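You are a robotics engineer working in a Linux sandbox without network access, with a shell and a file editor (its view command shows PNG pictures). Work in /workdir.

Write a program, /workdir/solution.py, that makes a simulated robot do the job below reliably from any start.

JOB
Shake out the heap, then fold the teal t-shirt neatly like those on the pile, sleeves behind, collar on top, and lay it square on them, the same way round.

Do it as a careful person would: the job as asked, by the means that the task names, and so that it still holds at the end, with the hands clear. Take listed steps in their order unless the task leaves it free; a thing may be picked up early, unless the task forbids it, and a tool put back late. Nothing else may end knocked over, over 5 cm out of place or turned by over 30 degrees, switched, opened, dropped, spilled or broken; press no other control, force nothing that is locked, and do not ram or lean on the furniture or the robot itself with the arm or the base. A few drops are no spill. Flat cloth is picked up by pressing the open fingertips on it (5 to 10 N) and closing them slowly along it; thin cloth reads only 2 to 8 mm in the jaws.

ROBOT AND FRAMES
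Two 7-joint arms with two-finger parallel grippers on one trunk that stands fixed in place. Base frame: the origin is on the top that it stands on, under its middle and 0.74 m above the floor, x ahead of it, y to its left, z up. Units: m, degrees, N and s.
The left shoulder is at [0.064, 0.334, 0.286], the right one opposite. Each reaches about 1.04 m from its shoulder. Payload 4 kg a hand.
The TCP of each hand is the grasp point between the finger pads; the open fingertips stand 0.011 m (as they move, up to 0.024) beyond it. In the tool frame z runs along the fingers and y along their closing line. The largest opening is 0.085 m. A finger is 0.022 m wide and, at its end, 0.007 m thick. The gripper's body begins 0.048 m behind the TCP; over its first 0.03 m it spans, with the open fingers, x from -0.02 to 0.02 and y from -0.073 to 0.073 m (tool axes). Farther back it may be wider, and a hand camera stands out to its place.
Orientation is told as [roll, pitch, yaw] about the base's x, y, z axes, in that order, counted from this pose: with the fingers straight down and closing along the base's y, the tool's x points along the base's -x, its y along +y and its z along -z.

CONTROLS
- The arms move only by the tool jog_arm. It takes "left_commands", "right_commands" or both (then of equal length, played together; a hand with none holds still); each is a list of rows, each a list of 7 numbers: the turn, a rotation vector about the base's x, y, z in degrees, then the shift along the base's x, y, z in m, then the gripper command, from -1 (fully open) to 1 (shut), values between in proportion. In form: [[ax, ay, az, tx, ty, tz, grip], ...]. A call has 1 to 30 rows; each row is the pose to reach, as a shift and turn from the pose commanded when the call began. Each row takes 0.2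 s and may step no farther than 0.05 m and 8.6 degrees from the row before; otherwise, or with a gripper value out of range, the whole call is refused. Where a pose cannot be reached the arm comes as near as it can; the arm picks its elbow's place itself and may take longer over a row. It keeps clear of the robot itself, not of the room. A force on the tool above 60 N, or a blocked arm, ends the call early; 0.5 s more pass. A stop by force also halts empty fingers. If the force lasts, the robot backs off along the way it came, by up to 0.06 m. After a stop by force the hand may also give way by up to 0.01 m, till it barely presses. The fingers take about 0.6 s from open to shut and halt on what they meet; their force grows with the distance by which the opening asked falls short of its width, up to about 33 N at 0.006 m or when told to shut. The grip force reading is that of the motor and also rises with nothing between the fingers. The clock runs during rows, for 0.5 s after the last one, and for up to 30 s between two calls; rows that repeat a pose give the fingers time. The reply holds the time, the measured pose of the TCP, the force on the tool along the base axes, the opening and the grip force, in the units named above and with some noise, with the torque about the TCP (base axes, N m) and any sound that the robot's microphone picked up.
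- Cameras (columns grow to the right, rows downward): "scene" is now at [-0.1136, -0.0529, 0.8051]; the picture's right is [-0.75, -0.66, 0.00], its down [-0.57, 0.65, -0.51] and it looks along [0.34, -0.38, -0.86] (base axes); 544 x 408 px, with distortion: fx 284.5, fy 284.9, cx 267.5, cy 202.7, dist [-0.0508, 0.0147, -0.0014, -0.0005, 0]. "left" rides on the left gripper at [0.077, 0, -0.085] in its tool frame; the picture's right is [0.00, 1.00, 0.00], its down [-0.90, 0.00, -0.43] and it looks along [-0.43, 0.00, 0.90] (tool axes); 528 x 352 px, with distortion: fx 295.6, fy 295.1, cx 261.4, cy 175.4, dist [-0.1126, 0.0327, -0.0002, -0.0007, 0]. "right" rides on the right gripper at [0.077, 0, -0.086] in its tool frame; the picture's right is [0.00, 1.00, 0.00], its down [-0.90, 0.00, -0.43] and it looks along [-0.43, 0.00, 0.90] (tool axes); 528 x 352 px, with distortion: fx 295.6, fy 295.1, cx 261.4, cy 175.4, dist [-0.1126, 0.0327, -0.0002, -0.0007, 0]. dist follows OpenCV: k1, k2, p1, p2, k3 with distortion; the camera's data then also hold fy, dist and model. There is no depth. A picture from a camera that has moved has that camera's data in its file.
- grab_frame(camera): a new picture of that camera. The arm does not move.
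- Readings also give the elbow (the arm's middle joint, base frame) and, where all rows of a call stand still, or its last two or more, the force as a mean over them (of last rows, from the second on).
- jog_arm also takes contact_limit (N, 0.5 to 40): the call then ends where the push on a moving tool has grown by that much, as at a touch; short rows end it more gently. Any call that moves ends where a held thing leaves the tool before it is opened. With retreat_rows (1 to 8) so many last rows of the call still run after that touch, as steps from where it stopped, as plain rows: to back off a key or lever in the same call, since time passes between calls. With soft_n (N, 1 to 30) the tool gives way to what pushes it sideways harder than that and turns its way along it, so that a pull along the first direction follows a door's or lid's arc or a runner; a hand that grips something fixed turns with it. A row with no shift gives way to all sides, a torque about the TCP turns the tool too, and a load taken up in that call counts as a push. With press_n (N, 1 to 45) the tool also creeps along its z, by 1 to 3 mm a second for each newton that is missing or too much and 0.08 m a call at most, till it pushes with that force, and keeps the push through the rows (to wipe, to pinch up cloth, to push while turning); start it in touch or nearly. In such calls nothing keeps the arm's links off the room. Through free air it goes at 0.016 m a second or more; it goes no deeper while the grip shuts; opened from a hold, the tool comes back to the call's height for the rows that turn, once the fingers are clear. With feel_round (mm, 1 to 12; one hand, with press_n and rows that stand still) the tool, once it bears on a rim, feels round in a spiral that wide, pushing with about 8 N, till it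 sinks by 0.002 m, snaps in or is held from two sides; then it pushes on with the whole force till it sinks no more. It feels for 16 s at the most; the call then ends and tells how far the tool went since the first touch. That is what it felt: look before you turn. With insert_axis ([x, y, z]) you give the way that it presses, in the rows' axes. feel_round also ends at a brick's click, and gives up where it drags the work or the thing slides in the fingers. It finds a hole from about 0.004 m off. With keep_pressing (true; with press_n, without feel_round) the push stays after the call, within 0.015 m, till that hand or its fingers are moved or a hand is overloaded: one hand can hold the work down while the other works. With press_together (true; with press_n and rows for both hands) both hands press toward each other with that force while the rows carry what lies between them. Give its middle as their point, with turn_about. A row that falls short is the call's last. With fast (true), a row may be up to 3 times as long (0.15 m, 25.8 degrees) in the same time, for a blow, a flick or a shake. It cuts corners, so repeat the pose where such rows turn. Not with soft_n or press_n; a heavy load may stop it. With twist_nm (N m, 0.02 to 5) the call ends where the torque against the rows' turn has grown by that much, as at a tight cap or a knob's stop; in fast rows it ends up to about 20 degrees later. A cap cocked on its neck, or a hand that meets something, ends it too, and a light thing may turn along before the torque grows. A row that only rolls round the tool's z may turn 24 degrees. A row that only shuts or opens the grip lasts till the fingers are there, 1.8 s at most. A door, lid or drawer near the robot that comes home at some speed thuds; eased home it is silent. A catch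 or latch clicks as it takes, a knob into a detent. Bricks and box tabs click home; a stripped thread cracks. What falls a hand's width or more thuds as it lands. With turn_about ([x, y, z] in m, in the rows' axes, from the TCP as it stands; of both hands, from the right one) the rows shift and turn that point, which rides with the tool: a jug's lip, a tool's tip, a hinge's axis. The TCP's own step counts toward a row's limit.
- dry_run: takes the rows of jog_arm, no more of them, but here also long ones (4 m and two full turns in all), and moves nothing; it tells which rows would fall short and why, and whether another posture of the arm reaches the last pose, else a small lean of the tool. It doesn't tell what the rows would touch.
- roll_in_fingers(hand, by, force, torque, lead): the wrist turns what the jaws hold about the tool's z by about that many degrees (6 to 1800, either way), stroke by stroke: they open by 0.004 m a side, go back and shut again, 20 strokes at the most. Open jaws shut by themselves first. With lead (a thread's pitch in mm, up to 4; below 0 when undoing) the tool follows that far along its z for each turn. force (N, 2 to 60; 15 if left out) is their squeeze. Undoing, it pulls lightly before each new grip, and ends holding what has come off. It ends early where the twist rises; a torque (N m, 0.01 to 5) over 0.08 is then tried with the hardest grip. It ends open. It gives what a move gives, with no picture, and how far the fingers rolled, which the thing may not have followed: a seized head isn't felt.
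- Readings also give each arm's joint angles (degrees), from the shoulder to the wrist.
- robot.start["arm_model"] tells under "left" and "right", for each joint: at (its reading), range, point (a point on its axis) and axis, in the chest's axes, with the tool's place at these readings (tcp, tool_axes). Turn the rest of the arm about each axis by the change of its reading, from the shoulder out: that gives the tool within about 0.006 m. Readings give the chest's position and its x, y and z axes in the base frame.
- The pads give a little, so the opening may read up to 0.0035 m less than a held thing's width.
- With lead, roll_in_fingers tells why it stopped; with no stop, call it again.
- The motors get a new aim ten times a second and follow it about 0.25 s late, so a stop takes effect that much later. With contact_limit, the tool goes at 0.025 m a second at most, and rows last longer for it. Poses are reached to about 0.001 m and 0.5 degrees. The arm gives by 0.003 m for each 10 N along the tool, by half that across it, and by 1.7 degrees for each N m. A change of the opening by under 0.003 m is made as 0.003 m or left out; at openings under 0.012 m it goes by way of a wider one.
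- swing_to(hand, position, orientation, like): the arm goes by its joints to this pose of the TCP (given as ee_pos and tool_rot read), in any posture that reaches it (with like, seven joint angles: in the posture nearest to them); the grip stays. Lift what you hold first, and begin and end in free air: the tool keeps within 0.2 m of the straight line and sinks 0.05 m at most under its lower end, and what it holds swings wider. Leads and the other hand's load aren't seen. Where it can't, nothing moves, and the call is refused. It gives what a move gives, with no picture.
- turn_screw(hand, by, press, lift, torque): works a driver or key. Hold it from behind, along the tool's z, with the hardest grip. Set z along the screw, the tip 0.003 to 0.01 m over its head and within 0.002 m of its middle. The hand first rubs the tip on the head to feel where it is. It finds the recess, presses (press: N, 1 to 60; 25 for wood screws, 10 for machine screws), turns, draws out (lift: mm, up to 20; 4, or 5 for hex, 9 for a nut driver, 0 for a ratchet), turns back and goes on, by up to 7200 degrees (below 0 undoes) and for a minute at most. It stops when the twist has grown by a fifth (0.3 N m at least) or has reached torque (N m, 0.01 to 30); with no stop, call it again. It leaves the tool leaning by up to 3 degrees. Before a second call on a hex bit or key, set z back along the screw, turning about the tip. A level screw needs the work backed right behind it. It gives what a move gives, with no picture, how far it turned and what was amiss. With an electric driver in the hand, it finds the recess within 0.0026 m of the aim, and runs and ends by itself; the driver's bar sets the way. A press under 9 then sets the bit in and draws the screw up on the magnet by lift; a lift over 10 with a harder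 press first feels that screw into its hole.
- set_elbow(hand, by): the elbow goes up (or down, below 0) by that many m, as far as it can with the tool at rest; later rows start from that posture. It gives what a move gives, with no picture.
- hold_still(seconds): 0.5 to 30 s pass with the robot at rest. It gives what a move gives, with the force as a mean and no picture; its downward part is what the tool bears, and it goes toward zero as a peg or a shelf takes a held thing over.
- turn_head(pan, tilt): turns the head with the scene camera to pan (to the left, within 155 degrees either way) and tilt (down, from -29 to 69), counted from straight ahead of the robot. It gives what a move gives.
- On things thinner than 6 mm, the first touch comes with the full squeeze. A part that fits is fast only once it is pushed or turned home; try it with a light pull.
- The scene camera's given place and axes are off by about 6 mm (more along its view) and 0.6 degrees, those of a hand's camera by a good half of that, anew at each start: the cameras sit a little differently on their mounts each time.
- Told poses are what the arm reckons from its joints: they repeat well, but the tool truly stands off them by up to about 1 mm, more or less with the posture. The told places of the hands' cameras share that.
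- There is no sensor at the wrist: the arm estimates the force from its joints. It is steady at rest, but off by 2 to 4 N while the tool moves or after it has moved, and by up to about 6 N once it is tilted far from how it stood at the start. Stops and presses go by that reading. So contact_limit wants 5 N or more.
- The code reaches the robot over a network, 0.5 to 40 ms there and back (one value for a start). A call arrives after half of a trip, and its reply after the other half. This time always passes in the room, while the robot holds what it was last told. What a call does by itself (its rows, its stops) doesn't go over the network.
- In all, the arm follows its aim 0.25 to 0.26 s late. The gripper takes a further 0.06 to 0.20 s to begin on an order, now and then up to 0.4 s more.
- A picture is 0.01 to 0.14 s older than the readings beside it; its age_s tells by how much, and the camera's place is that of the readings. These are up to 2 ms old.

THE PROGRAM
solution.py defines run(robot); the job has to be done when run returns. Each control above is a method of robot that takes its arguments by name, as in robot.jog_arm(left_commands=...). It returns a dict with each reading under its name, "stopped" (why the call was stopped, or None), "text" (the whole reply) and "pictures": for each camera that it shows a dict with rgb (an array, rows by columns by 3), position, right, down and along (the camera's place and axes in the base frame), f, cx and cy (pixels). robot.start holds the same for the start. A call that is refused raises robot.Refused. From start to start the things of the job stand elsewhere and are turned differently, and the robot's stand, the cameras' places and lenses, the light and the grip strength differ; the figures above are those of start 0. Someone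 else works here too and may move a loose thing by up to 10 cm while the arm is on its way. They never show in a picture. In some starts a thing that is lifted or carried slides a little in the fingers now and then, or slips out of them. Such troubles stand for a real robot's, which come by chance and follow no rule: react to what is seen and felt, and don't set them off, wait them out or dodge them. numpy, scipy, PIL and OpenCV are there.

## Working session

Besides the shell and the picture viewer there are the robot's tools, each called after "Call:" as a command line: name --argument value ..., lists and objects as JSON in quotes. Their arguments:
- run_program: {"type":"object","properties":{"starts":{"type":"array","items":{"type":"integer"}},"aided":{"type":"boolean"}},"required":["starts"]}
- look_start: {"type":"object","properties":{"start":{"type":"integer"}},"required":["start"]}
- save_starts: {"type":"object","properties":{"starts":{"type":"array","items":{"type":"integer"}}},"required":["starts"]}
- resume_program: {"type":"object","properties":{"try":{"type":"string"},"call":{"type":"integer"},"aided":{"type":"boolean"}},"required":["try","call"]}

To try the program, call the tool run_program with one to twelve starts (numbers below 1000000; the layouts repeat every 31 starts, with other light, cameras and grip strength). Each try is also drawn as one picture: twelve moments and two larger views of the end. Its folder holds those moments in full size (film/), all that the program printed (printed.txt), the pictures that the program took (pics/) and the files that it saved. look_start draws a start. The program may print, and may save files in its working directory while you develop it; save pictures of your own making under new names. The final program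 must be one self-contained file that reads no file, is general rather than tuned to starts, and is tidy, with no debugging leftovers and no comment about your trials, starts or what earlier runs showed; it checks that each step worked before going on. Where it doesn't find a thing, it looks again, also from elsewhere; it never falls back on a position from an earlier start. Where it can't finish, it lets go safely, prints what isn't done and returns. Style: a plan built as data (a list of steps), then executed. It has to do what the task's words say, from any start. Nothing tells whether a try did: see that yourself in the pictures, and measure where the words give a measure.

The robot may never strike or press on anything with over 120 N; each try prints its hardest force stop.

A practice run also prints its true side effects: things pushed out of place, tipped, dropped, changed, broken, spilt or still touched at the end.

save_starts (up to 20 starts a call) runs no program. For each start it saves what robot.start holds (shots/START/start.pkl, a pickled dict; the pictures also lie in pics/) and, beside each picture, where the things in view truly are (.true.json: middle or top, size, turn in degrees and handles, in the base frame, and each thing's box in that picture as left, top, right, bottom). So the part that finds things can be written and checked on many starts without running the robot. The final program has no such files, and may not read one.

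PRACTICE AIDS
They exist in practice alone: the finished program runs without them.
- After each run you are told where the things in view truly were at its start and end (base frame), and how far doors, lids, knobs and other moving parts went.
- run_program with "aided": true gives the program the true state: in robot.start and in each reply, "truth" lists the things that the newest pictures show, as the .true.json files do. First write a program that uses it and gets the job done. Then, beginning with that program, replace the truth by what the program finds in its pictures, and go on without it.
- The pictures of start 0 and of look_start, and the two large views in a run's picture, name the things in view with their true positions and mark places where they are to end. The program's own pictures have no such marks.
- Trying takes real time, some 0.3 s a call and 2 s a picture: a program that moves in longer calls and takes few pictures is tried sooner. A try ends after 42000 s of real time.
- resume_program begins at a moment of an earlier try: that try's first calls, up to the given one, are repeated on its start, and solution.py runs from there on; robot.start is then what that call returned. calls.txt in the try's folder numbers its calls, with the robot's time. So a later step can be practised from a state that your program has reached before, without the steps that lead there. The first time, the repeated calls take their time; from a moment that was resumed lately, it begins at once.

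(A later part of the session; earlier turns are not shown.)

```bash
cd /workdir; cat src/f_steps.py
```

```text
# ---------------------------------------------------------------- the steps

STRETCH_FORCE = 5.0
SHAKE = [(0.1, -0.03), (-0.01, 0.005)] * 2 + [(0.0, 0.0)] * 3       # out and up, row by row
MOVED = 0.03
OPEN_AREA = 0.11            # a shirt that covers this much lies open enough to tell its ends
PRINT_AREA = 0.002          # of the print on a folded shirt, at the least
DOT_AREA = 0.0003           # this much of its lower dots shows that the front is up
PRINT_REACH = 0.24          # from the hem to just beyond the lowest dot
BODY = np.arange(0.23, 0.39, 0.02)          # s between the sleeves and the hem
WIDER = 0.018               # the most that the folded shirt may be, before it is lifted, than the pile
DRIFT = 0.004, 0.005, 1.2   # it comes down so far back, to the right if it was carried round, and clockwise


def bounds(points, margin):
    """Points round a cloud of points, a margin out from it."""
    ways = heading(np.arange(0, 360, 15))
    return points[(points @ ways.T).argmax(0)] + margin * ways


def collar_points(frame, s):
    """Where to take a shirt by its collar, which lies at s and points along the frame."""
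    return [Corner(frame.at(s, side * COLLAR_HOLD / 2), -heading(frame.angle)) for side in (1, -1)]


class Job:
    """What is known of the scene, and the steps that the plan is made of."""

    def __init__(self, robot):
        self.rig = Rig(robot)
        self.table = self.pile = self.pile_view = None
        self.home = None            # where the pile stood before it was drawn nearer
        self.place = None           # where it has to stand for both hands to reach it
        self.around = None          # points round the shirt, as last seen or laid
        self.shaken_lays = {}       # where to lay it once it is shaken out, with its front to the robot or not
        self.flat_lays = {}         # where to lay it for folding, going forward or not
        self.view = None            # the newest view from above
        self.laid = None            # the frame along which it was last laid, from the hem
        self.flat = None            # the shirt's own frame, once it lies flat
        self.outline = None         # its edge, but for what the pile confuses
        self.folded = None          # its box, once it is folded
        self.taut = None            # how much of a hem's width it was last held by
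        self.collar = None          # two points to take it by, should it have to be unfolded
        self.stackings = 0          # how often it was laid on the pile since it was folded
        self.on_pile = False        # whether its hem half lies on the pile
        self.deeper = 0.0           # how much farther in to pinch, after a miss

    # ---- looking

    def look(self, points, angle=0.0, height=CLOTH_HEIGHT, shun=None):
        hand = self.rig.stand_over(points, shun)
        middle = (points.min(0) + points.max(0)) / 2
        self.view = TopView(self.rig.picture(hand), Frame(middle, angle), height)
        return self.view, hand

    def survey(self):
        """Find the table and all teal cloth with the head's camera; gives points round the cloth."""
        rig = self.rig
        pan, tilt = rig.state['head pan, tilt']
        for turn in (None, 0, 50, -50, 100, -100):
            if turn is not None:
                rig.travel({hand: rig.rests(hand)[-1] for hand in HANDS})
                rig.call('turn_head', pan=float(np.clip(pan + turn, -150, 150)), tilt=tilt)
            picture = rig.picture('scene')
            view = TopView(picture, Frame(np.zeros(2), 0.0), 0.02, half=1.0, cell=0.005)
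            cloth = np.any([np.zeros_like(view.clear)] + view.pieces(view.teal), 0)
            if view.area(cloth) > 0.025 and norm(np.ptp(view.xy[cloth], axis=0)) > 0.3:
                self.table = self.table or find_table(picture)
                return bounds(view.xy[cloth], 0.04)
        raise Trouble("I can't see the heap and the pile")

    def folded_in(self, view, near, least_print=DOT_AREA):
        """The cells of the folded, printed shirt that lies nearest to a place."""
        found = [whole for whole in view.garments()
                 if view.area(whole & view.printed) > least_print and view.area(whole) < 0.075]
        if not found:
            raise Trouble("I can't make out a folded shirt")
        return min(found, key=lambda whole: norm(view.xy[whole].mean(0) - near))

    def look_for_folded(self, points, near, angle=0.0, height=0.03, least_print=DOT_AREA):
        """A view of a folded shirt and its cells; if one hand doesn't make it out, the other looks."""
        view, hand = self.look(points, angle, height)
        with suppress(Trouble):
            return view, self.folded_in(view, near, least_print)
        view, _ = self.look(bounds(points, 0.06), angle, height, shun=hand)
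        return view, self.folded_in(view, near, least_print)

    def pile_stands(self, view):
        """Whether there is still cloth all over the pile's place."""
        return view.area(view.covered_by(self.pile, -0.02) & view.clear & ~view.cloth) < 0.0045

    def measure_pile(self, near):
        """Find the pile's edges from above and, the first time, its height by touch."""
        view, whole = self.look_for_folded(ring(near, 0.19), near, least_print=PRINT_AREA)
        near = view.xy[whole].mean(0)
        top = self.pile.top if self.pile else self.rig.feel_height(near)
        if top < 0.01:
            raise Trouble("the pile isn't where I saw it", 'find')
        view = TopView(view.picture, view.frame, 0.7 * top)
        whole = self.folded_in(view, near)
        to_collar = view.xy[whole].mean(0) - view.xy[whole & view.printed].mean(0)
        self.pile = replace(fit_box(view.outline(whole), bearing(to_collar), 20), top=top)
        self.pile_view = TopView(view.picture, self.pile, top, half=0.13)

    def loose_in(self, view):
        """The pieces of cloth that lie off the pile, with the pile's cells if they touch that."""
        pile = view.covered_by(self.pile, 0.012)
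        return [part for part in view.pieces(view.cloth) if view.area(part & ~pile) > 0.004]

    def shirt_in(self, view):
        parts = self.loose_in(view)
        if not parts:
            raise Trouble("I can't see the shirt", 'find')
        return parts[0]

    def look_at_shirt(self, angle=0.0, height=CLOTH_HEIGHT):
        """A view of the whole shirt, taken anew from elsewhere if some of its edge is hidden."""
        shun, looks = None, []
        for allowed in (0.04, 0.08, 1):
            view, hand = self.look(self.around, angle, height, shun)
            shirt = self.shirt_in(view)
            loose = shirt & ~view.covered_by(self.pile, 0.012)
            self.around = bounds(view.xy[shirt if self.on_pile else loose], 0.03)
            rim = view.morph(loose, cv2.MORPH_DILATE, 0.006) & ~view.morph(shirt, cv2.MORPH_DILATE, 0.002)
            looks.append(((~view.clear[rim]).mean(), view, shirt))
            if looks[-1][0] < allowed:
                break
            shun = hand if shun is None else None
        _, view, shirt = min(looks, key=lambda look: look[0])
        outline = view.outline(shirt)
        self.view, self.outline = view, outline[~view.sample(view.covered_by(self.pile, 0.01), outline)]
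        return view, shirt

    def front_is_up(self, view, shirt, hem):
        """Whether the print's lower dots show well inside the shirt and aren't the pile's; s runs from the hem."""
        s, t = hem.of(view.xy)
        own = ~view.covered_by(self.pile, 0.03) | (s < PRINT_REACH) & (np.abs(t) < 0.1)
        return view.area(view.lower_print & own & view.morph(shirt, cv2.MORPH_ERODE, 0.026)) > DOT_AREA

    def front_is_near(self, hold):
        """Whether the shirt that hangs by its sleeves shows its print's green dot with the yellow one to the right."""
        ridge = Box(hold[:2], hold[3], 0.08, 0.24)
        view = TopView(self.rig.picture('scene'), ridge, hold[2] - 0.035, half=0.15)
        cool = (view.green_over_red > 0.35) & (ridge.outside(view.xy) < 0)
        yellower = view.green_over_blue - np.median(view.green_over_blue[cool] if cool.any() else 0)
        green = view.morph(cool & (yellower > 0.25), cv2.MORPH_OPEN, 0.002)
        to_the_right = view.xy[green] + 0.025 * heading(ridge.angle - 90)
        return view.area(view.sample((yellower > 0.06) & (view.green_over_red < 0.2), to_the_right)) > DOT_AREA / 4

    def out(self, side, station):
        """How far the flat shirt's edge lies from its axis."""
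        s, t = self.flat.of(self.outline)
        return farthest(side * t, s, station)

    def middles(self, stations):
        """Points midway between the shirt's sides."""
        t = np.array([(self.out(1, s) - self.out(-1, s)) / 2 for s in stations])
        if np.isfinite(t).sum() < 2:
            raise Trouble("I can't make out the shirt's sides", 'unfold')
        return self.flat.at(stations, t)[np.isfinite(t)]

    def align(self, points):
        """Run the shirt's axis through some points, and start it at the collar."""
        s, t = self.flat.of(points)
        slope = np.mean((s - s.mean()) * t) / (s.var() + 0.0005)
        axis = Frame(self.flat.at(s.mean(), t.mean()), self.flat.angle + np.degrees(np.arctan(slope)))
        self.flat = Frame(axis.at(axis.of(self.outline)[0].min()), axis.angle)

    def align_strip(self):
        if self.on_pile:
            self.align(np.vstack([self.middles(np.arange(0.04, 0.11, 0.015))] + [self.laid.origin] * 2))
        else:
            self.align(self.middles(np.arange(0.05, 0.39, 0.02)))

    def sleeve_tips(self):
        """The outermost points near the collar of the shirt as it was laid."""
        s, t = self.laid.of(self.outline)
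        return [Corner(self.outline[np.argmax(side * t + 0.35 * s - (s < s.max() - 0.2))],
                       heading(self.laid.angle - 110 * side)) for side in (1, -1)]

    def hem_corners(self):
        """The left and the right corner of the hem, as seen from outside the shirt."""
        s, t = self.laid.of(self.outline)
        for weight in (1.3, 0.6, 0.2):      # of being low against being far out
            hem = np.array([self.outline[np.argmax(side * t - weight * s - (s > s.min() + 0.12))]
                            for side in (1, -1)])
            if 0.17 < norm(hem[0] - hem[1]) < 0.5:
                return hem
        raise Trouble("the hem doesn't lie out straight", 'shake')

    def hem_at(self, side, least):
        """How far along the shirt one of its hem's corners lies."""
        s, t = self.flat.of(self.outline)
        return s[np.argmax(np.where(side * t > least, s + side * t, -1))]

    def centred(self, box, outline):
        """A folded shirt's box, set midway between its sides at the fold and drawn partway to its print.

        The dots next to the fold show how the top layer will hang from it.
        """
        (s, t), pivot = box.of(outline), -box.length / 4
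        left, right = (np.percentile(side * t[s < pivot], 92) for side in (1, -1))
        dots, _ = self.view.locate(self.pile_view, self.view.locate(self.pile_view, box)[0], share=50)
        middle, spare = (left - right) / 2, max(self.pile.width + WIDER - left - right, 0) / 2
        aside = np.clip(0.7 * (box.of(dots.at(pivot))[1] - middle), -spare, spare)
        turn = np.clip(0.7 * wrap(dots.angle - box.angle), -7, 7)
        axis = Frame(box.at(pivot, middle + aside), box.angle + turn)
        return Box(axis.at(-pivot), axis.angle, box.length, left + right)

    def shift_under(self, hand, xy):
        """By about how much the cloth round a point lies otherwise than in the last view."""
        then = self.view
        now = TopView(self.rig.picture(hand), Frame(xy, 0.0), then.height, half=0.1)
        seen = now.clear & then.sample(then.clear & ~then.covered_by(self.pile, 0.02), now.xy)
        differ = (now.teal != then.sample(then.teal, now.xy)) & seen & ~now.covered_by(self.pile, 0.02)
        return 2 * now.cell * ndimage.distance_transform_edt(differ)[norm(now.xy - xy) < 0.04].max()

    def off_edge(self, xy):
        """A pinch, moved over the cloth if its fingers would straddle the pile's edge."""
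        view = self.view
        free = (view.morph(view.cloth, cv2.MORPH_ERODE, 0.01) & (self.pile.outside(view.xy) > 0.045)
                & (norm(view.xy - xy) < 0.06))
        if -0.01 < self.pile.outside(xy) < 0.045 and free.any():
            return min(view.xy[free], key=lambda spot: norm(spot - xy))
        return xy

    def farthest_corners(self, view, shirt):
        """The two corners of a heap that lie farthest apart."""
        off_pile = ~view.covered_by(self.pile, 0.02)
        free = [corner for corner in corners(view.outline(shirt)) if view.sample(off_pile, corner.point)]
        if len(free) < 2:
            free = corners(view.outline(shirt & off_pile))
        if len(free) < 2:
            raise Trouble("I can't see two corners to take the shirt by", 'find')
        return max(itertools.combinations(free, 2), key=lambda pair: norm(pair[0].point - pair[1].point))

    # ---- handling

    def hold(self):
        """The middle between the hands, the way that they face and their distance."""
        left, right = (self.rig.pose(hand)[:3] for hand in HANDS)
        return np.array([*(left + right) / 2, bearing(left - right) - 90, norm(left - right)])

    def route_on(self, keys):
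        """A route that goes on from where the hands are, with the cameras on the same sides."""
        for hand, track in keys.items():
            pose = self.rig.pose(hand)
            turn = 180 * round((pose[3] - track[0].yaw) / 180)
            here = Key(pose[:3], pose[3], lean=pose[4:], freedom='fixed')
            keys[hand] = [here] + [replace(key, yaw=key.yaw + turn) for key in track]
        return solve(keys, self.pile, turns=(0,))

    def stretch(self, lay):
        """Draw the hands apart till the cloth is taut; gives the hold."""
        for attempt in range(4):
            hold = self.hold()
            wider = hold_keys([[*hold[:4], lay.width + 0.1]])
            self.rig.play(self.rig.rows(self.route_on(wider), 1), contact_limit=STRETCH_FORCE)
            self.check_hold(HANDS, 'drawn taut')
            if self.hold()[4] > 0.93 * lay.width or attempt and self.hold()[4] < hold[4] + 0.012:
                break
        return self.hold()

    def check_hold(self, hands, when):
        if not all(self.rig.holds(hand) for hand in hands):
            raise Trouble(f'the shirt slipped out as it was {when}', 'shake')

    def shake(self, hold, slack):
        rows, frame = {}, Frame(np.zeros(2), hold[3])
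        way = np.sign(frame.of(EASIEST - hold[:2])[0]) or 1.0
        for hand, inward in zip(HANDS, (-slack / 2, slack / 2)):
            moves = [lifted(frame.at(way * out, inward), up) for out, up in SHAKE]
            rows[hand] = np.r_[self.rig.pose(hand), 0] + np.pad(moves, ((0, 0), (0, 4)))
        self.rig.arrive(rows, fast=True)
        self.check_hold(HANDS, 'shaken')
< truncated lines 277-282 >
... if self.shift_under(hand, keys[1].point[:2]) > MOVED:
                raise Trouble('the shirt has been moved', 'find')
        self.rig.pinch(route, firm)

    def lift_and_shake(self, lay, route, lift_count):
        """Pick the shirt up by two points, draw it taut and shake it; gives the hold."""
        self.grasp(route)
        self.laid, self.collar, self.on_pile, self.around = None, None, False, bounds(lay.edge(), 0.04)
        self.rig.follow(route, 2, lift_count)
        self.rig.raise_elbows()
        hold = self.stretch(lay) if lay.width > COLLAR_HOLD else self.hold()
        for _ in range(1 if hold[4] > 0.25 else 2):
            self.shake(hold, 0.012)
        return hold

    def shake_by(self, corners, lays, turned_lays):
        """Shake the shirt by two corners, on the way to the easiest of some lays; gives the hold and that lay.

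        The left hand takes the first corner, or for a turned lay the second.
        """
        grips = np.array([self.off_edge(corner.point + (0.022 + self.deeper) * corner.inward) for corner in corners])
        options = [(lay, *lay.route(order, self.pile, 60))
                   for order, some in ((grips, lays), (grips[::-1], turned_lays)) for lay in some]
        lay, route, count = min(options, key=lambda option: option[0].cost + option[1].cost)
        return self.lift_and_shake(lay, route, count), lay

    def lay_down(self, hold, *lays):
        """Lay the hanging shirt down by the first of some lays that the arms can manage."""
        for lay in lays:
            route = self.route_on(lay.held_at(hold[4] - 0.008).lay_keys(self.pile, hold))
            if route.cost < 1.5 * TOO_HARD:
                break
        self.around = bounds(lay.edge(), 0.04)
        self.rig.follow(route, 1)
        self.laid = lay.frame

    def run_tracks(self, tracks, firm=True):
        route = solve_either(tracks, self.pile)
        self.grasp(route, firm)
        self.rig.follow(route, 2)

    def push_pile(self, goal):
        route = solve_either([push_track(self.pile, goal)])
        self.rig.approach(route)
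        self.rig.follow(route, 1)
        self.pile = replace(self.pile, origin=self.pile.at(self.pile.of(goal.origin)[0]))

    def let_go(self):
        """Put down what the hands hold, open them and raise them clear of the cloth."""
        rig = self.rig
        holding = [hand for hand in HANDS if rig.holds(hand)]
        keys = {}
        for hand in HANDS:
            pose = rig.pose(hand)
            here = Key(pose[:3], pose[3], rig.state[hand + '_width'] + 0.03 * (rig.gap[hand] == 0), pose[4:])
            keys[hand] = [here] * 3 + [replace(here, point=lifted(pose[:2], max(pose[2], HOVER)))]
            if hand in holding:
                low = replace(here, point=lifted(pose[:2], min(pose[2], 0.1)), gap=0.0)
                keys[hand] = [low] + release_keys(low, 0.035)
        rig.play(rig.rows(self.route_on(keys), 1))
        if holding:
            self.around = ring(np.mean([rig.pose(hand)[:2] for hand in holding], 0), 0.3)

    # ---- steps

    def rest(self):
        if not self.rig.travel({hand: self.rig.rests(hand)[2] for hand in HANDS}):
            raise Trouble("the arms don't get to their rests")

    def calibrate(self):
        points = self.survey()
        for hand in HANDS:
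            home = SHOULDER[hand][:2]
            out = points[np.argmin(np.abs(norm(points - home) - 0.4) + 0.5 * norm(points - points.mean(0)))] - home
            self.rig.calibrate(hand, home + np.clip(norm(out), 0.36, 0.44) * unit(out))

    def find(self):
        points = self.survey()
        view, _ = self.look(points, height=0.03)
        if not (self.pile and self.pile_stands(view)):
            near = (self.pile or view.frame).origin
            view, whole = self.look_for_folded(points, near, least_print=PRINT_AREA)
            self.measure_pile(view.xy[whole].mean(0))
        if self.folded and not self.loose_in(view):
            self.on_pile = True
            raise Trouble('the shirt has come down on the pile', 'top')
        if self.collar:
            self.laid, self.collar, self.on_pile = None, None, False
        self.around = bounds(view.xy[self.shirt_in(view) & ~view.covered_by(self.pile, 0.025)], 0.04)
        self.place = plan_pile_place(self.pile)
        self.flat_lays = plan_flat_lays(self.table, self.pile, self.place)
        self.shaken_lays = {near: self.flat_lays and plan_shaken_lay(self.table, self.pile, self.flat_lays, near)
                            for near in (True, False)}
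        if not all(self.shaken_lays.values()):
            raise Trouble('there is no room to spread the shirt')

    def unstack(self):
        place = folded_place(self.pile, self.flat)
        self.run_tracks(carry_tracks(like(self.pile, self.pile), place, self.pile, self.deeper), firm=False)
        self.around, self.on_pile = ring(place.origin, 0.18), False
        self.look_at_shirt(place.angle)
        self.collar = collar_points(place, place.of(self.outline)[0].max() - 0.008)

    def unfold(self):
        """Lift the shirt by its collar and lay it out at full length."""
        lays = [lay.from_collar(shift) for lay in self.flat_lays.values() for shift in (0, 0.06, 0.12)]
        self.lay_down(*self.shake_by(self.collar, lays, lays))

    def shake_out(self):
        view, shirt = self.look_at_shirt()
        loose = shirt & ~view.covered_by(self.pile, 0.012)
        if not self.laid and view.area(loose) > OPEN_AREA:
            to_hem = Frame(view.frame.origin, hem_way(view, loose))
            self.laid = Frame(to_hem.at(SHIRT_LENGTH / 2), to_hem.angle + 180)
        if self.laid:
            face_up = self.front_is_up(view, shirt, self.laid)
            lays = ([replace(self.shaken_lays[near], drop=SHAKEN_DROP[0])] for near in (face_up, not face_up))
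            self.lay_down(*self.shake_by(self.sleeve_tips(), *lays))
        else:
            likely = self.shaken_lays[True]
            hold, _ = self.shake_by(self.farthest_corners(view, shirt), [likely], [likely])
            self.lay_down(hold, self.shaken_lays[self.front_is_near(hold)], likely)

    def spread(self):
        view, shirt = self.look_at_shirt(self.laid.angle)
        if not self.pile_stands(view):
            raise Trouble('the pile has been moved', 'find')
        hem = self.hem_corners()
        face_up = self.front_is_up(view, shirt, Frame(hem.mean(0), bearing(hem[0] - hem[1]) - 90))
        _, lay, route, count = spreads(hem, face_up, self.flat_lays, self.pile, self.deeper)
        if not lay or route.cost > 3 * TOO_HARD:
            raise Trouble('the hem lies where the hands cannot get at it', 'shake')
        hold = self.lift_and_shake(lay, route, count)
        self.lay_down(hold, lay)
        self.taut = hold[4] / lay.width
        self.flat, self.laid = lay.frame, Frame(lay.frame.at(lay.run), lay.frame.angle + 180)
        self.on_pile = bool(raised_by(self.pile, lay.frame))

    def measure_flat(self):
        view, shirt = self.look_at_shirt(self.flat.angle)
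        way = hem_way(view, shirt & (self.on_pile | ~view.covered_by(self.pile, 0.012)), self.flat.angle, 0.04)
        if abs(way - self.flat.angle) > 20:
            self.laid = Frame(Frame(view.frame.origin, way).at(SHIRT_LENGTH / 2), way + 180)
            raise Trouble("it wasn't held by its hem", 'shake')
        self.align(self.flat.at(BODY))
        for _ in range(2):
            lower = [self.laid.origin] * 3 if self.on_pile else self.middles(BODY)
            self.align(np.vstack([[find_neck(self.outline, self.flat)] * 3, lower]))
        outs = np.array([[self.out(side, s) for s in (0.06, 0.12, 0.18, 0.25, 0.3, 0.36)] for side in (1, -1)])
        least = np.array([0.11, 0.155, 0.135, 0.135, 0.135, 0.13]) - raised_by(self.pile, self.flat) / 2
        narrow = (outs.mean(0) < least).any() or (outs[:, 1:3] < [0.14, 0.115]).any()
        length = np.mean([self.hem_at(side, 0.1) for side in (1, -1)]) + raised_by(self.pile, self.flat)
        if length < 0.38 or narrow or abs(self.taut - 1) > 0.11:
            raise Trouble("the shirt doesn't lie flat", 'shake')
        s, t = self.flat.of(view.xy)
        if view.area(view.printed & shirt & (s < 0.22) & (np.abs(t) < 0.1)) > PRINT_AREA / 2:
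            raise Trouble('the shirt lies face up', 'shake' if self.on_pile else 'spread')

    def edge(self, side, station, crease):
        """Where a side's edge can be pinched on the table, and the crease to fold it about."""
        out = np.nan_to_num(self.out(side, station), nan=0.13)
        s, t = self.flat.of(self.table.within(self.flat.at(station, side * out), 0.006))
        return s, side * t - self.deeper, crease

    def insets(self, side):
        """How far inside the pile's edge to crease at the sleeve and at the hem.

        The creases open again as the folded shirt hangs, the more so the longer the sleeve lies.
        """
        if self.on_pile:
            return 0.017 if side > 0 else 0.023, 0.01
        more = np.interp(np.nan_to_num(self.out(side, SLEEVE_AT)), (0.19, 0.225), (0, 0.005))
        return 0.016 + more, more - 0.002

    def fold_side(self, side):
        hem, edges = self.hem_at(side, 0.1), []
        for s, seen_at, inset in zip((SLEEVE_AT, hem - 0.018), (0.18, hem - 0.038), self.insets(side)):
            crease = self.pile.width / 2 - inset
            wide = self.out(-side, seen_at) - crease            # the other side, if it is folded
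            if abs(wide) < 0.035 and not self.on_pile:
                crease -= 0.7 * wide
            edges.append(self.edge(side, s, crease))
        self.run_tracks(side_tracks(self.flat, side, edges, self.pile), firm=False)
        self.collar = collar_points(Frame(self.flat.origin, self.flat.angle + 180), 0.0)
        self.look_at_shirt(self.flat.angle)

    def trim(self):
        """Tuck in what still sticks out beyond the strip's sides."""
        def excess(side, s):
            return np.nan_to_num(self.out(side, s)) - half - ground(self.pile, self.flat.at(s)) / 2

        half = self.pile.width / 2
        for _ in range(2):
            if not self.on_pile:
                self.align(self.middles(BODY))
            most, side, station = max((excess(side, s), side, s)
                                      for side in (1, -1) for s in np.arange(0.04, 0.42, 0.01))
            if most < 0.01:
                return
            edge = self.edge(side, station, half - 0.015)
            self.run_tracks(side_tracks(self.flat, side, [edge], self.pile), firm=False)
            self.look_at_shirt(self.flat.angle)

    def fold_half(self):
        self.align_strip()
        s, t = self.flat.of(self.outline)
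        shoulders = []
        for side in (1, -1):
            edge = np.nan_to_num(self.out(side, 0.05), nan=1)
            out = min(np.clip(edge - 0.014, *SHOULDERS_OUT), edge - 0.004)
            shoulders.append((s[np.abs(t - side * out) < 0.003].min(), side * out))
        self.run_tracks(half_tracks(self.flat, shoulders, self.pile, self.deeper))
        middle = self.pile if self.on_pile else Frame(self.flat.at(FOLDED_AT), self.flat.angle)
        self.around, self.stackings = ring(middle.origin, 0.18), 0
        self.collar = collar_points(middle, self.pile.length / 2)

    def fetch_pile(self):
        """See where the pile stands now, and draw it nearer if one hand can't reach it there."""
        before = self.pile
        self.measure_pile(before.origin)
        if norm(self.pile.origin - before.origin) > MOVED:
            self.place = plan_pile_place(self.pile)
        if abs(self.pile.of(self.place.origin)[0]) > 0.04:
            self.home = self.home or self.pile
            self.push_pile(self.place)
            self.measure_pile(self.pile.origin)

    def measure_folded(self):
        view, _ = self.look_at_shirt(self.flat.angle, 0.018)
        outline = view.outline(self.folded_in(view, self.flat.at(FOLDED_AT)))
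        box = fit_box(outline, self.flat.angle)
        self.collar = collar_points(box, box.length / 2)
        longer, wider = box.length - self.pile.length - LONGER, box.width - self.pile.width
        if not (-0.021 < longer < 0.027 and -0.05 < wider < WIDER):
            raise Trouble("it hasn't come out the size of those on the pile", 'unfold')
        self.folded = self.centred(box, outline)

    def look_at_stack(self):
        """The edge round the pile and the shirt on it."""
        pile = self.pile
        self.around, self.on_pile = ring(pile.origin, 0.19), True
        self.collar = collar_points(pile, pile.length / 2)
        view, whole = self.look_for_folded(self.around, pile.origin, pile.angle, pile.top + 0.018)
        return view.outline(whole)

    def measure_stacked(self):
        pile, outline = self.pile, self.look_at_stack()
        if pile.outside(outline).max() > 0.06:
            raise Trouble('it hangs over the pile', 'find')
        s, end = pile.of(outline)[0], pile.length / 2
        fold, collar = np.clip(s.min(), -end - 0.008, -end), max(s.max() - 0.01, end + LONGER)
        box = Box(pile.at((fold + collar) / 2), pile.angle, collar - fold, pile.width)
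        self.folded = self.centred(box, outline)

    def stack(self):
        pile, (back, right, turn) = self.pile, DRIFT
        goal = replace(pile, origin=pile.at(back, 0.0 if self.on_pile else right), angle=pile.angle + turn)
        self.run_tracks(carry_tracks(self.folded, goal, pile, self.deeper), firm=False)
        self.stackings += 1

    def check_stack(self):
        """A shirt that is off its place is laid down once more; one that is out of shape is folded anew."""
        outline = self.look_at_stack()
        top, misfit = self.view.locate(self.pile_view, self.pile)
        along, aside = self.pile.of(top.at(np.array([0.0, self.pile.length / 2])))
        placing = {"it lies off the pile's edges": abs(aside[0]) / 0.028,
                   "its collar isn't in the middle": abs(aside[1]) / 0.034,
                   'it lies askew': abs(wrap(top.angle - self.pile.angle)) / 10}
        faults = {**placing, "it isn't smooth": misfit / 0.33,
                  'something sticks out': self.pile.outside(outline).max() / 0.027,
                  'it is too wide': (np.ptp(self.pile.of(outline)[1]) - self.pile.width) / 0.034,
                  'its fold is in the wrong place': abs(along[0] - 0.012) / 0.038}
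        worst = max(faults, key=faults.get)
        if max(placing.values()) > 0.85 and self.stackings < 2:
            raise Trouble(worst, 'top')
        if faults[worst] > 1:
            raise Trouble(worst)

    def return_pile(self):
        for _ in range(2):
            if self.home is None or abs(self.pile.of(self.home.origin)[0]) < 0.04:
                return
            self.push_pile(self.home)
            pile = self.pile
            view, whole = self.look_for_folded(ring(pile.origin, 0.19), pile.origin, pile.angle, pile.top)
            self.pile = replace(pile, origin=view.xy[whole].mean(0))
```

```bash
cd /workdir; ls old/ctx22a; cat src/a_head.py src/e_routes.py
```

```text
a_head.py
b_arm.py
build.sh
c_robot.py
d_vision.py
e_routes.py
f_steps.py
g_plan.py
t_lib.py
t_mock.py
t_plan.py
t_state.py
v0.py
v1.py
v10.py
v11.py
v12.py
v13.py
v14.py
v15.py
v16.py
v17.py
v18.py
v19.py
v2.py
v20.py
v21.py
v3.py
v4.py
v5.py
v6.py
v7.py
v8.py
v9.py
z_dev.py
"""Shake out a t-shirt, fold it like those on the pile and lay it on them.

Lengths are in metres and angles in degrees, in the robot's base frame.
"""
import itertools
from contextlib import suppress
from dataclasses import dataclass, field, replace
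from functools import cached_property
from math import ceil

import cv2
import numpy as np
from scipy import ndimage
from scipy.spatial.transform import Rotation

HANDS = ('left', 'right')
UP = np.array([0.0, 0.0, 1.0])


class Trouble(Exception):
    """A step didn't work; `then` names the step to go on with."""

    def __init__(self, why, then=None):
        super().__init__(why)
        self.then = then


class Missed(Trouble):
    """A pinch caught nothing; the cloth still lies much as it did."""


# ---------------------------------------------------------------- geometry

def norm(v):
    return np.linalg.norm(v, axis=-1)


def unit(v):
    return v / np.maximum(norm(v), 1e-9)[..., None]


def heading(angle):
    return np.stack([np.cos(np.radians(angle)), np.sin(np.radians(angle))], -1)


def bearing(v):
    return np.degrees(np.arctan2(v[..., 1], v[..., 0]))


def wrap(angle):
    return (angle + 180) % 360 - 180


def lifted(xy, z):
    """Points of the table plane, given a height."""
    xy = np.asarray(xy, float)
    return np.concatenate([xy, np.broadcast_to(z, xy.shape[:-1])[..., None]], -1)


def ring(middle, radius):
    return middle + radius * heading(np.arange(0, 360, 30))


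@dataclass
class Frame:
    """Axes on the table: s runs along the angle, t to the left of it."""
    origin: np.ndarray
    angle: float

    def at(self, s, t=0.0):
        s, t = np.asarray(s)[..., None], np.asarray(t)[..., None]
        return self.origin + s * heading(self.angle) + t * heading(self.angle + 90)

    def of(self, xy):
        d = xy - self.origin
        return (d * heading(self.angle)).sum(-1), (d * heading(self.angle + 90)).sum(-1)


@dataclass
class Box(Frame):
    """A rectangle about its origin, with the height of its top."""
    length: float
    width: float
    top: float = 0.0

    def outside(self, xy):
        """How far points lie outside the edges; below 0 inside."""
        s, t = self.of(xy)
        return np.maximum(np.abs(s) - self.length / 2, np.abs(t) - self.width / 2)

    def within(self, xy, margin):
        """The nearest point that lies so far inside the edges."""
        most = np.array([self.length, self.width]) / 2 - margin
        return self.at(*np.clip(self.of(xy), -most, most))



# ---------------------------------------------------------------- routes
# A flat shirt's frame has its origin at the neck, with s running to the hem.
# That of a folded one has it in the middle, with s running to the collar.

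SHIRT_LENGTH = 0.43
HEM_HOLD, SLEEVE_HOLD, COLLAR_HOLD = 0.305, 0.43, 0.128     # between the hands, with the cloth taut
SHAKEN_DROP = 0.39, 0.31                    # how far it hangs from the sleeves, at most and at least
EASIEST = np.array([0.42, 0.0])             # the middle of what both hands reach
PINCH_GAP = 0.045
TIP_HEIGHT, LAID_HEIGHT = 0.03, 0.037       # of the TCP, as it is about to pinch and to let go
SLEEVE_AT = 0.11                            # s at which a sleeve is taken
SHOULDERS_OUT = 0.057, 0.067                # t at which a shoulder is taken, least and most
LONGER = 0.014                              # the folded shirt, collar and all, than the pile looks
FOLD_TAKES = 0.018, 0.029                   # of the upper half's length, going to the robot and from it
CARRY_OUT = 0.06                            # t at which the folded shirt is taken
CARRY_SCOOP = 9                             # the wrists lean back to get one finger under its fold
LANDING_LEANS = (30, 20), (30, 20), (25, 20), (20, 10), (15, 0)     # back and apart, as they lay it down


def ground(pile, xy, margin=0.0):
    return pile.top if np.min(pile.outside(xy)) < margin else 0.0


def fingertips(xy, yaw, gap):
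    return Frame(xy, yaw).at(0.0, np.array([-1, 1]) * (gap / 2 + 0.004))


def beside(pile, xy, inward, gap):
    """A pinch, moved along its closing line till both fingertips come down beside the pile."""
    for shift in sorted(np.arange(-0.021, 0.045, 0.003), key=abs):
        if (pile.outside(fingertips(xy + shift * inward, bearing(inward) + 90, gap)) > 0.015).all():
            return xy + shift * inward
    return xy


def pinch_keys(pile, xy, yaw, gap=PINCH_GAP, slack=0.0, thickness=0.0, slide=(0.0, 0.0)):
    low = ground(pile, fingertips(xy, yaw, gap), 0.012) + thickness + TIP_HEIGHT
    return [Key(point, yaw, gap, freedom='pinch', slack=slack, slide=np.array(slide))
            for point in (lifted(xy + slide, max(HOVER, low + 0.12)), lifted(xy, low))]


def release_keys(last, gap, away=(0.0, 0.0)):
    """Open the fingers, sweep the cloth's edge flat with them and rise."""
    opened = replace(last, gap=gap)
    return [opened] + [replace(opened, point=last.point + lifted(away, z))
                       for z in (0.0, HOVER - TIP_HEIGHT)]


def hold_keys(holds, step=0.045):
    """Keys for both hands from rows of middle x, y, z, the way faced and the hands' distance."""
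    keys = {hand: [] for hand in HANDS}
    for *middle, facing, distance in holds:
        for hand, side in zip(HANDS, (0.5, -0.5)):
            point = middle + lifted(side * distance * heading(facing + 90), 0.0)
            keys[hand].append(Key(point, facing + 90, step=step))
    return keys


def blend(start, goal):
    """Holds that lead from one to another in short strides, turning the short way."""
    change = np.array(goal, float) - start
    change[3] = wrap(change[3])
    count = int(max(norm(change[:3]) / 0.16, abs(change[3]) / 40)) + 1
    return [start + change * (i + 1) / count for i in range(count)]


def within_reach(hold, least=0.335, most=0.9):
    """A hold, moved till it is neither close to a shoulder nor far from one."""
    hold = np.array(hold)
    for hand, (key,) in hold_keys([hold]).items():
        out = key.point[:2] - SHOULDER[hand][:2]
        hold[:2] += max(least - norm(out), 0) * unit(out)
    for shoulder in SHOULDER.values():
        out = hold[:2] - shoulder[:2]
        hold[:2] -= max(norm(out) - most, 0) * unit(out)
    return hold


def joined(*parts):
    return {hand: [key for part in parts for key in part[hand]] for hand in parts[0]}


def arch_keys(first, goal, rise, lean, sweep=0.03):
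    """Carry an edge over in an arch from a key, and let it go with the wrist leaning ahead."""
    start, keys = first.point + lifted(first.slide, 0.0), []
    way = goal + TIP_HEIGHT * UP - start
    ahead = unit(way[:2])
    for share, up in ((0.08, 0.45), (0.3, 0.88), (0.55, 1.0), (0.82, 0.62), (1, 0)):
        point = start + way * [share, share, np.sqrt(share)] + up * rise * UP
        keys.append(Key(point, first.yaw, lean=share * lean * ahead, step=0.03, sense=1 - 2 * share))
    return keys + release_keys(keys[-1], 0.022, sweep * ahead)


@dataclass
class Lay:
    """Laying a hanging shirt down along a frame, from where its low end first touches."""
    frame: Frame
    forward: bool       # whether the hands move the way that they face
    drop: float         # how far the shirt hangs down
    run: float          # how far the hands travel
    width: float        # between the hands
    narrowed: float     # the most of that at the end
    low: float          # the height at which they let go
    cost: float = 0.0

    def facing(self):
        return self.frame.angle + (0 if self.forward else 180)

    def edge(self):
        return self.frame.at(*mirrored(FLAT_EDGE * [self.run / SHIRT_LENGTH, 1]).T)

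    def lay_keys(self, pile, hold=None):
        first = [*self.frame.at(0.0), self.drop + 0.04, self.facing(), self.width]
        *way, first = [first] if hold is None else blend(hold, first)
        holds, facing = [within_reach(between) for between in way] + [first], first[3]
        for share in (0, 0.25, 0.5, 0.77, 1):
            height = (self.drop + 0.01) * (1 - share) + self.low * share ** 3
            width = self.width - max(self.width - self.narrowed, 0) * share ** 3
            holds.append([*self.frame.at(min(share * max(self.run, self.drop - 0.02), self.run)),
                          height, facing, width])
        keys = hold_keys(holds, 0.04)
        ahead = heading(self.frame.angle)
        for track in keys.values():
            for key in track:
                key.point[2] = max(key.point[2], ground(pile, key.point[:2], 0.025) + LAID_HEIGHT)
            track[-2].lean, track[-1].lean = 15 * ahead, 30 * ahead
            track += release_keys(track[-1], 0.03, 0.025 * ahead)
        return keys

    def route(self, grips, pile, slack):
        """The whole way from two pinches (the left hand's first) on, and how many of its keys are the lift."""
        line = grips[0] - grips[1]
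        raised = np.array([*np.mean(grips, 0), 0.15, bearing(line) - 90, norm(line)])
        lift = blend(raised, [*self.frame.at(0.13), self.drop + 0.045, self.facing(), norm(line)])
        pinches = {hand: pinch_keys(pile, xy, bearing(line), slack=slack) for hand, xy in zip(HANDS, grips)}
        rising = {hand: [replace(key, slack=0.7 * slack)] for hand, (key,) in hold_keys([raised]).items()}
        keys = joined(pinches, rising, hold_keys(lift))
        return solve(joined(keys, self.lay_keys(pile, lift[-1])), pile), len(keys['left'])

    def held_at(self, width):
        """The lay at the hands' true distance: by sleeves that are still tucked in, the shirt hangs longer."""
        drop = np.interp(width, (0.32, 0.39), SHAKEN_DROP) if self.width == SLEEVE_HOLD else self.drop
        return replace(self, width=width, drop=drop)

    def from_collar(self, shift):
        """The lay that puts the shirt so much farther on, held by its collar instead of its hem."""
        frame = Frame(self.frame.at(self.run + shift), self.frame.angle + 180)
        return Lay(frame, not self.forward, self.drop - 0.01, self.run - 0.03, COLLAR_HOLD, np.inf,
                   self.low, self.cost + 150 * shift)


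def raised_by(pile, flat):
    """How high the hem half of a flat shirt lies."""
    return ground(pile, flat.at(0.28))


def side_tracks(flat, side, edges, pile):
    """Fold a side onto the back by one or two points of its edge: rows of s, t and the crease's t."""
    tracks, gap, inward = [], 0.042, heading(flat.angle - 90 * side)
    step = raised_by(pile, flat)
    pull = (0.005 + step / 3) * (len(edges) - 1)
    for (s, out, crease), apart in zip(edges, (-pull, pull)):
        start = beside(pile, flat.at(s, side * (out - 0.005)), inward, gap)
        flap = max(side * flat.of(start)[1] - crease - gap / 2, 0)
        way = max(2 * flap + gap / 2, out - crease)
        goal = start + way * inward + apart * heading(flat.angle)
        level = np.interp(pile.outside(goal), (0.01, 0.08), (step, 0))
        keys = pinch_keys(pile, start, flat.angle, gap, slide=gap / 2 * inward)
        tracks.append(keys + arch_keys(keys[-1], lifted(goal, level + 0.015), min(0.05, 0.7 * way), 35))
    return tracks


def half_tracks(flat, shoulders, pile, deeper=0.0):
    """Fold the collar half onto the hem half by the shoulders, given as (s, t).

    If the hem half lies on the pile, it is first drawn back till the fold meets the pile's edge.
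    """
    tracks, step = [], raised_by(pile, flat)
    fold = pile.length + LONGER + np.interp(heading(flat.angle)[0], (-0.5, 0.5), FOLD_TAKES)
    for s, t in shoulders:
        keys = pinch_keys(pile, flat.at(s + 0.014 + deeper / 2, t), flat.angle + 90)
        grip = s + 0.014 + 1.5 * deeper             # a deeper pinch also gathers more cloth
        goal, rise = flat.at(2 * fold - grip, t), 0.09
        if step:
            free = pile.length - grip - 0.003
            yaw = keys[0].yaw + wrap(pile.angle - flat.angle)
            back, up = (free + 0.042) * heading(55)
            keys += [Key(lifted(flat.at(grip + 0.02, t), step + 0.12), yaw, step=0.03),
                     Key(lifted(pile.at(-pile.length / 2 - back, t), step + TIP_HEIGHT + up), yaw, step=0.02)]
            goal, rise = pile.at(free + 0.004 - pile.length / 2, t), 0.03
        tracks.append(keys + arch_keys(keys[-1], lifted(goal, step + 0.022), rise, 0, sweep=0.035))
    return tracks


def like(pile, frame):
    """The box of a shirt that is folded like those on the pile."""
    return Box(frame.origin, frame.angle, pile.length + LONGER, pile.width)


def folded_place(pile, flat):
    return like(pile, Frame(flat.at(FOLDED_AT), flat.angle))


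def carry_tracks(folded, goal, pile, deeper=0.0):
    """Lift the folded shirt by its fold and draw it over a box, collar end first."""
    out, inset, length = min(CARRY_OUT, folded.width / 2 - 0.018), 0.02 + deeper, folded.length
    grip, top, apart = inset - length / 2, length + pile.top + 0.035, 2 * out + 0.006
    first, last = length / 2 - 0.035, inset + 0.014 - length / 2
    holds = [np.array([*folded.at(grip + share * length), z, folded.angle, apart])
             for share, z in ((0.05, ground(pile, folded.origin) + 0.45 * length), (0.3, top))]
    across = blend(holds[-1], [*goal.at(first), top - 0.012, goal.angle, apart])
    holds += [within_reach(hold) for hold in across[:-1]] + across[-1:]
    for s, z in ((first - 0.012, length - 0.01), (0.002, 0.64 * length), (last + 0.03, 0.08), (last, 0.042)):
        holds.append([*goal.at(s), goal.top + z, holds[-1][3], apart])
    tracks, back = [], -heading(goal.angle)
    for track, side in zip(hold_keys(holds, 0.03).values(), (1, -1)):
        keys = pinch_keys(pile, folded.at(grip, side * out), folded.angle + 90, 0.055, thickness=0.012)
        for key in keys:
            key.lean = -CARRY_SCOOP * heading(folded.angle)
        for key, (lean, splay) in zip(track[-5:], LANDING_LEANS):
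            key.lean, key.stiff = lean * back + splay * side * heading(goal.angle + 90), 0.022
        tracks.append(keys + track + release_keys(track[-1], 0.03, 0.035 * back))
    return tracks


def push_track(pile, goal):
    """Slide the pile along its length to a goal, with the open fingertips behind its lowest shirt."""
    way = np.sign(pile.of(goal.origin)[0])
    start, end = (box.at(-way * (box.length / 2 + room)) for box, room in ((pile, 0.035), (goal, 0.004)))
    behind = -way * heading(pile.angle)
    points = ([lifted(start + 0.02 * behind, HOVER)] + list(lifted(np.linspace(start, end, 4), 0.021))
              + [lifted(end + 0.02 * behind, 0.021), lifted(end + 0.05 * behind, HOVER)])
    return [Key(point, pile.angle, FULL_GAP, 25 * behind, 'pinch', step=0.025) for point in points]


# ---------------------------------------------------------------- where to do it

def mirrored(points):
    return np.array([(s, side * t) for s, t in points for side in (1, -1)])


NECK_AT = 0.035                             # from where the hands start to lay the shirt
FLAT_EDGE = np.array([(0, 0.055), (0.04, 0.13), (0.11, 0.215), (0.17, 0.2), (0.22, 0.16),
                      (0.29, 0.16), (0.36, 0.16), (0.42, 0.16)]) + [NECK_AT, 0]
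FLAT_GRIPS = mirrored([(0.03, 0.07), (0.11, 0.215), (0.4, 0.15), (0.48, 0.07)]) + [NECK_AT, 0]
FOLDED_AT = 0.38                            # s of the middle of the folded shirt
FOLDED_EDGE = mirrored([(-0.115, 0.095), (0, 0.095), (0.115, 0.095), (0.115, 0)]) + [NECK_AT + FOLDED_AT, 0]
SHAKEN_RUN, SHAKEN_END = 0.29, 0.34         # the hands' way, and their distance at its end
DRAPED_RUN, DRAPED_END = 0.41, 0.28         # the same, laying it flat over the pile
HEM_BEYOND = 0.04, 0.025                    # how far past the pile's end they go then
SHAKEN_EDGE = np.array([(0.0, 0.15), (0.04, 0.16), (0.12, 0.16), (0.2, 0.16), (SHAKEN_RUN, 0.17)])
SHAKEN_HEM = mirrored([(0.042, 0.152)])


class Places:
    """Frames all over the table, in rows that follow the pile, with what speaks against each."""

    def __init__(self, table, pile, edge, grips, forward, turn):
        ticks = np.arange(-45, 46) * 0.02
        origins = pile.at(ticks[:, None], ticks[None, :]).reshape(-1, 2)
        origins = origins[(table.outside(origins) < 0.02) & (origins[:, 0] > 0) & (norm(origins) < 0.8)]
        angles = wrap(pile.angle + np.arange(0, 360, 10))
        self.origins = np.repeat(origins, len(angles), 0)
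        self.angles = np.tile(angles, len(origins))
        middle = Frame(self.origins, self.angles).at(edge[:, 0].mean())
        askew = np.abs(wrap(self.angles + (0 if forward else 180) - 0.5 * bearing(middle)))
        keep = (askew < turn) & (table.outside(middle) < -0.1) & (middle[:, 0] > 0.1)
        self.origins, self.angles = self.origins[keep], self.angles[keep]
        self.cloth, held = self.points(mirrored(np.vstack([edge, edge[1::2] / [1, 3]]))), self.points(grips)
        reach = np.stack([norm(held - SHOULDER[hand][:2]) for hand in HANDS])
        s, t = Frame(self.origins[:, None], self.angles[:, None]).of(POSTS[:, :2])
        beside = np.max([np.abs(t) - np.interp(s, *edge.T), edge[0, 0] - s, s - edge[-1, 0]], 0)
        self.cost = ((askew[keep] / 70) ** 2 + (norm(middle[keep] - EASIEST) / 0.3) ** 2
                     + ramp(table.outside(self.cloth), -0.04, 0.04).sum(-1)
                     + 2 * ramp(beside - POSTS[:, 2], 0.05, -0.01).sum(-1)
                     + (ramp(reach, 0.3, 0.13) + ramp(reach, 0.55, 0.75)).min(0).sum(-1)
                     + 0.3 * ramp(reach, 0.6, 0.95).max(0).sum(-1)
                     + ramp(norm(held[..., None, :] - POSTS[:, :2]) - POSTS[:, 2], 0.13, 0.05).sum((-1, -2)))

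    def points(self, local):
        return Frame(self.origins[:, None], self.angles[:, None]).at(*local.T)

    def best(self, count, apart):
        """Some of the cheapest frames that aren't much alike, with their costs."""
        cost, found = self.cost.copy(), []
        while len(found) < count and np.isfinite(cost).any():
            i = cost.argmin()
            found.append((Frame(self.origins[i], self.angles[i]), cost[i]))
            cost[(norm(self.origins - self.origins[i]) < apart)
                 & (np.abs(wrap(self.angles - self.angles[i])) < 15)] = np.inf
        return found


def cheapest(candidates, cost_of):
    """The candidate with the least sum of its given and its worked out cost."""
    best, least = None, np.inf
    for candidate, cost in candidates:
        if cost + 2.5 < least:
            cost += cost_of(candidate, least - cost)
            if cost < least:
                best, least = candidate, cost
    return best, least


def plan_pile_place(pile):
    """Where both hands reach the pile: as it stands, or else drawn nearer along its length."""
    def effort(place, _):
        landing = [track[-8:] for track in carry_tracks(like(pile, place), place, place)]
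        pushes = [] if place is pile else [push_track(pile, place), push_track(place, pile)]
        return 2 * solve_either(landing, place).cost + sum(solve_either([push]).cost for push in pushes)
    nearer = [(replace(pile, origin=pile.at(-way)), 2 + 25 * way) for way in np.arange(0.1, 0.36, 0.05)]
    return cheapest([(pile, 0.0)] + nearer, effort)[0]


def frames_over_pile(table, pile):
    """Frames that put the hem half square on the pile and its corners just beyond, with their costs."""
    frames = []
    for beyond, aside, turn in itertools.product(HEM_BEYOND, (0.0, 0.008, -0.008), (0, -3, 3, -6, 6)):
        middle = Frame(pile.at(0.0, aside), pile.angle + turn)
        frame = Frame(middle.at(pile.length / 2 + beyond - DRAPED_RUN), middle.angle)
        tips = frame.at(*mirrored([(NECK_AT + SLEEVE_AT, 0.2), (DRAPED_RUN - 0.01, 0.14)]).T)
        frames.append((frame, 8 + 2 * HEM_BEYOND.index(beyond) + (aside / 0.008) ** 2 + (turn / 4) ** 2
                       + (np.maximum(table.outside(tips) / 0.015 + 0.7, 0) ** 2).sum()))
    return sorted(frames, key=lambda pair: pair[1])[:10]


def plan_flat_lay(table, pile, place, forward):
    """Where to fold: clear of the pile if there is room, else with the hem half square on it."""
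    def lay_at(frame):
        if raised_by(pile, frame):
            return Lay(frame, forward, SHIRT_LENGTH, DRAPED_RUN, HEM_HOLD, DRAPED_END, LAID_HEIGHT)
        return Lay(frame, forward, SHIRT_LENGTH, SHIRT_LENGTH, HEM_HOLD, np.inf, LAID_HEIGHT)

    def effort(frame, enough):
        lay, flat = lay_at(frame), Frame(frame.at(NECK_AT), frame.angle)
        cost = solve(lay.lay_keys(pile), pile).cost
        edges = [(SLEEVE_AT, 0.21, 0.08), (lay.run - 0.025, 0.155, 0.09)]
        later = [(half_tracks(flat, mirrored([(0.005, SHOULDERS_OUT[0])]), pile), pile)]
        later += [(side_tracks(flat, side, edges, pile), pile) for side in (1, -1)]
        if not raised_by(pile, flat):
            later.append((carry_tracks(folded_place(pile, flat), place, place), place))
        for tracks, obstacle in later:
            if cost < enough:
                cost += 0.5 * min(solve_either(tracks, obstacle).cost, 10 * TOO_HARD)
        return cost

    places = Places(table, pile, FLAT_EDGE, FLAT_GRIPS, forward, 85)
    places.cost += (ramp(pile.outside(places.cloth).min(-1), 0.05, 0.02)
                    + ramp(place.outside(places.points(FOLDED_EDGE)).min(-1), 0.07, 0.04)
                    + ramp(table.outside(places.points(FOLDED_EDGE)).max(-1), -0.03, 0.01)
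                    + ramp(np.abs(wrap(places.angles - pile.angle)), 110, 135))
    frame, cost = cheapest(places.best(8, 0.03), effort)
    if forward and cost > 2 * TOO_HARD:
        frame, cost = min((frame, cost), cheapest(frames_over_pile(table, pile), effort), key=lambda pair: pair[1])
    return frame and replace(lay_at(frame), cost=cost)


def plan_flat_lays(table, pile, place):
    """The best flat lay going forward and going back, unless one is far worse than the other."""
    lays = [lay for forward in (True, False) if (lay := plan_flat_lay(table, pile, place, forward))]
    return {lay.forward: lay for lay in lays if all(lay.cost < other.cost + 4 * TOO_HARD for other in lays)}


def spreads(hem, face_up, flat_lays, pile, deeper=0.0):
    """The best way to take a hem by its corners and lay the shirt face down: cost, lay, route, count.

    The corners are the left and the right one as seen from outside the shirt.
    """
    across = unit(hem[0] - hem[1])
    options, homes = [], np.array([SHOULDER[hand][:2] for hand in HANDS])
    for order in sorted(([0, 1], [1, 0]), key=lambda order: (norm(hem[order] - homes) ** 2).sum()):
        lay = flat_lays.get(face_up == (order[0] == 0))
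        if lay and all(lay.cost < option[0] for option in options):
            grips = hem + (0.005 + deeper) * heading(bearing(across) - 90) + np.outer([-0.022, 0.022], across)
            route, count = lay.route(grips[order], pile, 20)
            options.append((route.cost + lay.cost, lay, route, count))
    return min(options, key=lambda option: option[0], default=(np.inf, None, None, 0))


def plan_shaken_lay(table, pile, flat_lays, front_near):
    """Where to lay the shaken shirt so that its hem can be taken, given the way round that it hangs.

    Face down is better: a shirt that needn't be turned over spreads out more fully.
    """
    candidates = []
    for forward in (True, False):
        places = Places(table, pile, SHAKEN_EDGE, SHAKEN_HEM, forward, 110)
        hem = places.points(mirrored([(0.04, 0.16), (0.04, 0.08), (0.04, 0.0)])[:-1])
        ends = places.points(mirrored([(SHAKEN_RUN, SHAKEN_END / 2)])[::1 if forward else -1])
        reach = norm(ends - np.array([SHOULDER[hand][:2] for hand in HANDS]))
        places.cost += (ramp(pile.outside(hem), 0.09, 0.045).sum(-1)
                        + ramp(table.outside(hem), -0.06, 0.0).sum(-1)
                        + 0.4 * (pile.outside(places.cloth) < 0.04).sum(-1)
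                        + 2 * (ramp(reach, 0.3, 0.13) + ramp(reach, 0.6, 0.8)).sum(-1))
        candidates += [(Lay(frame, forward, SHAKEN_DROP[1], SHAKEN_RUN, SLEEVE_HOLD, SHAKEN_END, 0.06), cost)
                       for frame, cost in places.best(14, 0.1)]
    least = min(lay.cost for lay in flat_lays.values())

    def effort(lay, enough):
        face_up = lay.forward == front_near
        cost = solve(lay.lay_keys(pile), pile).cost + 9 * face_up
        if cost < enough:
            cost += spreads(lay.frame.at(*SHAKEN_HEM.T), face_up, flat_lays, pile)[0] - least
        return cost

    lay, cost = cheapest(sorted(candidates, key=lambda pair: pair[1]), effort)
    return lay and replace(lay, cost=cost)
```

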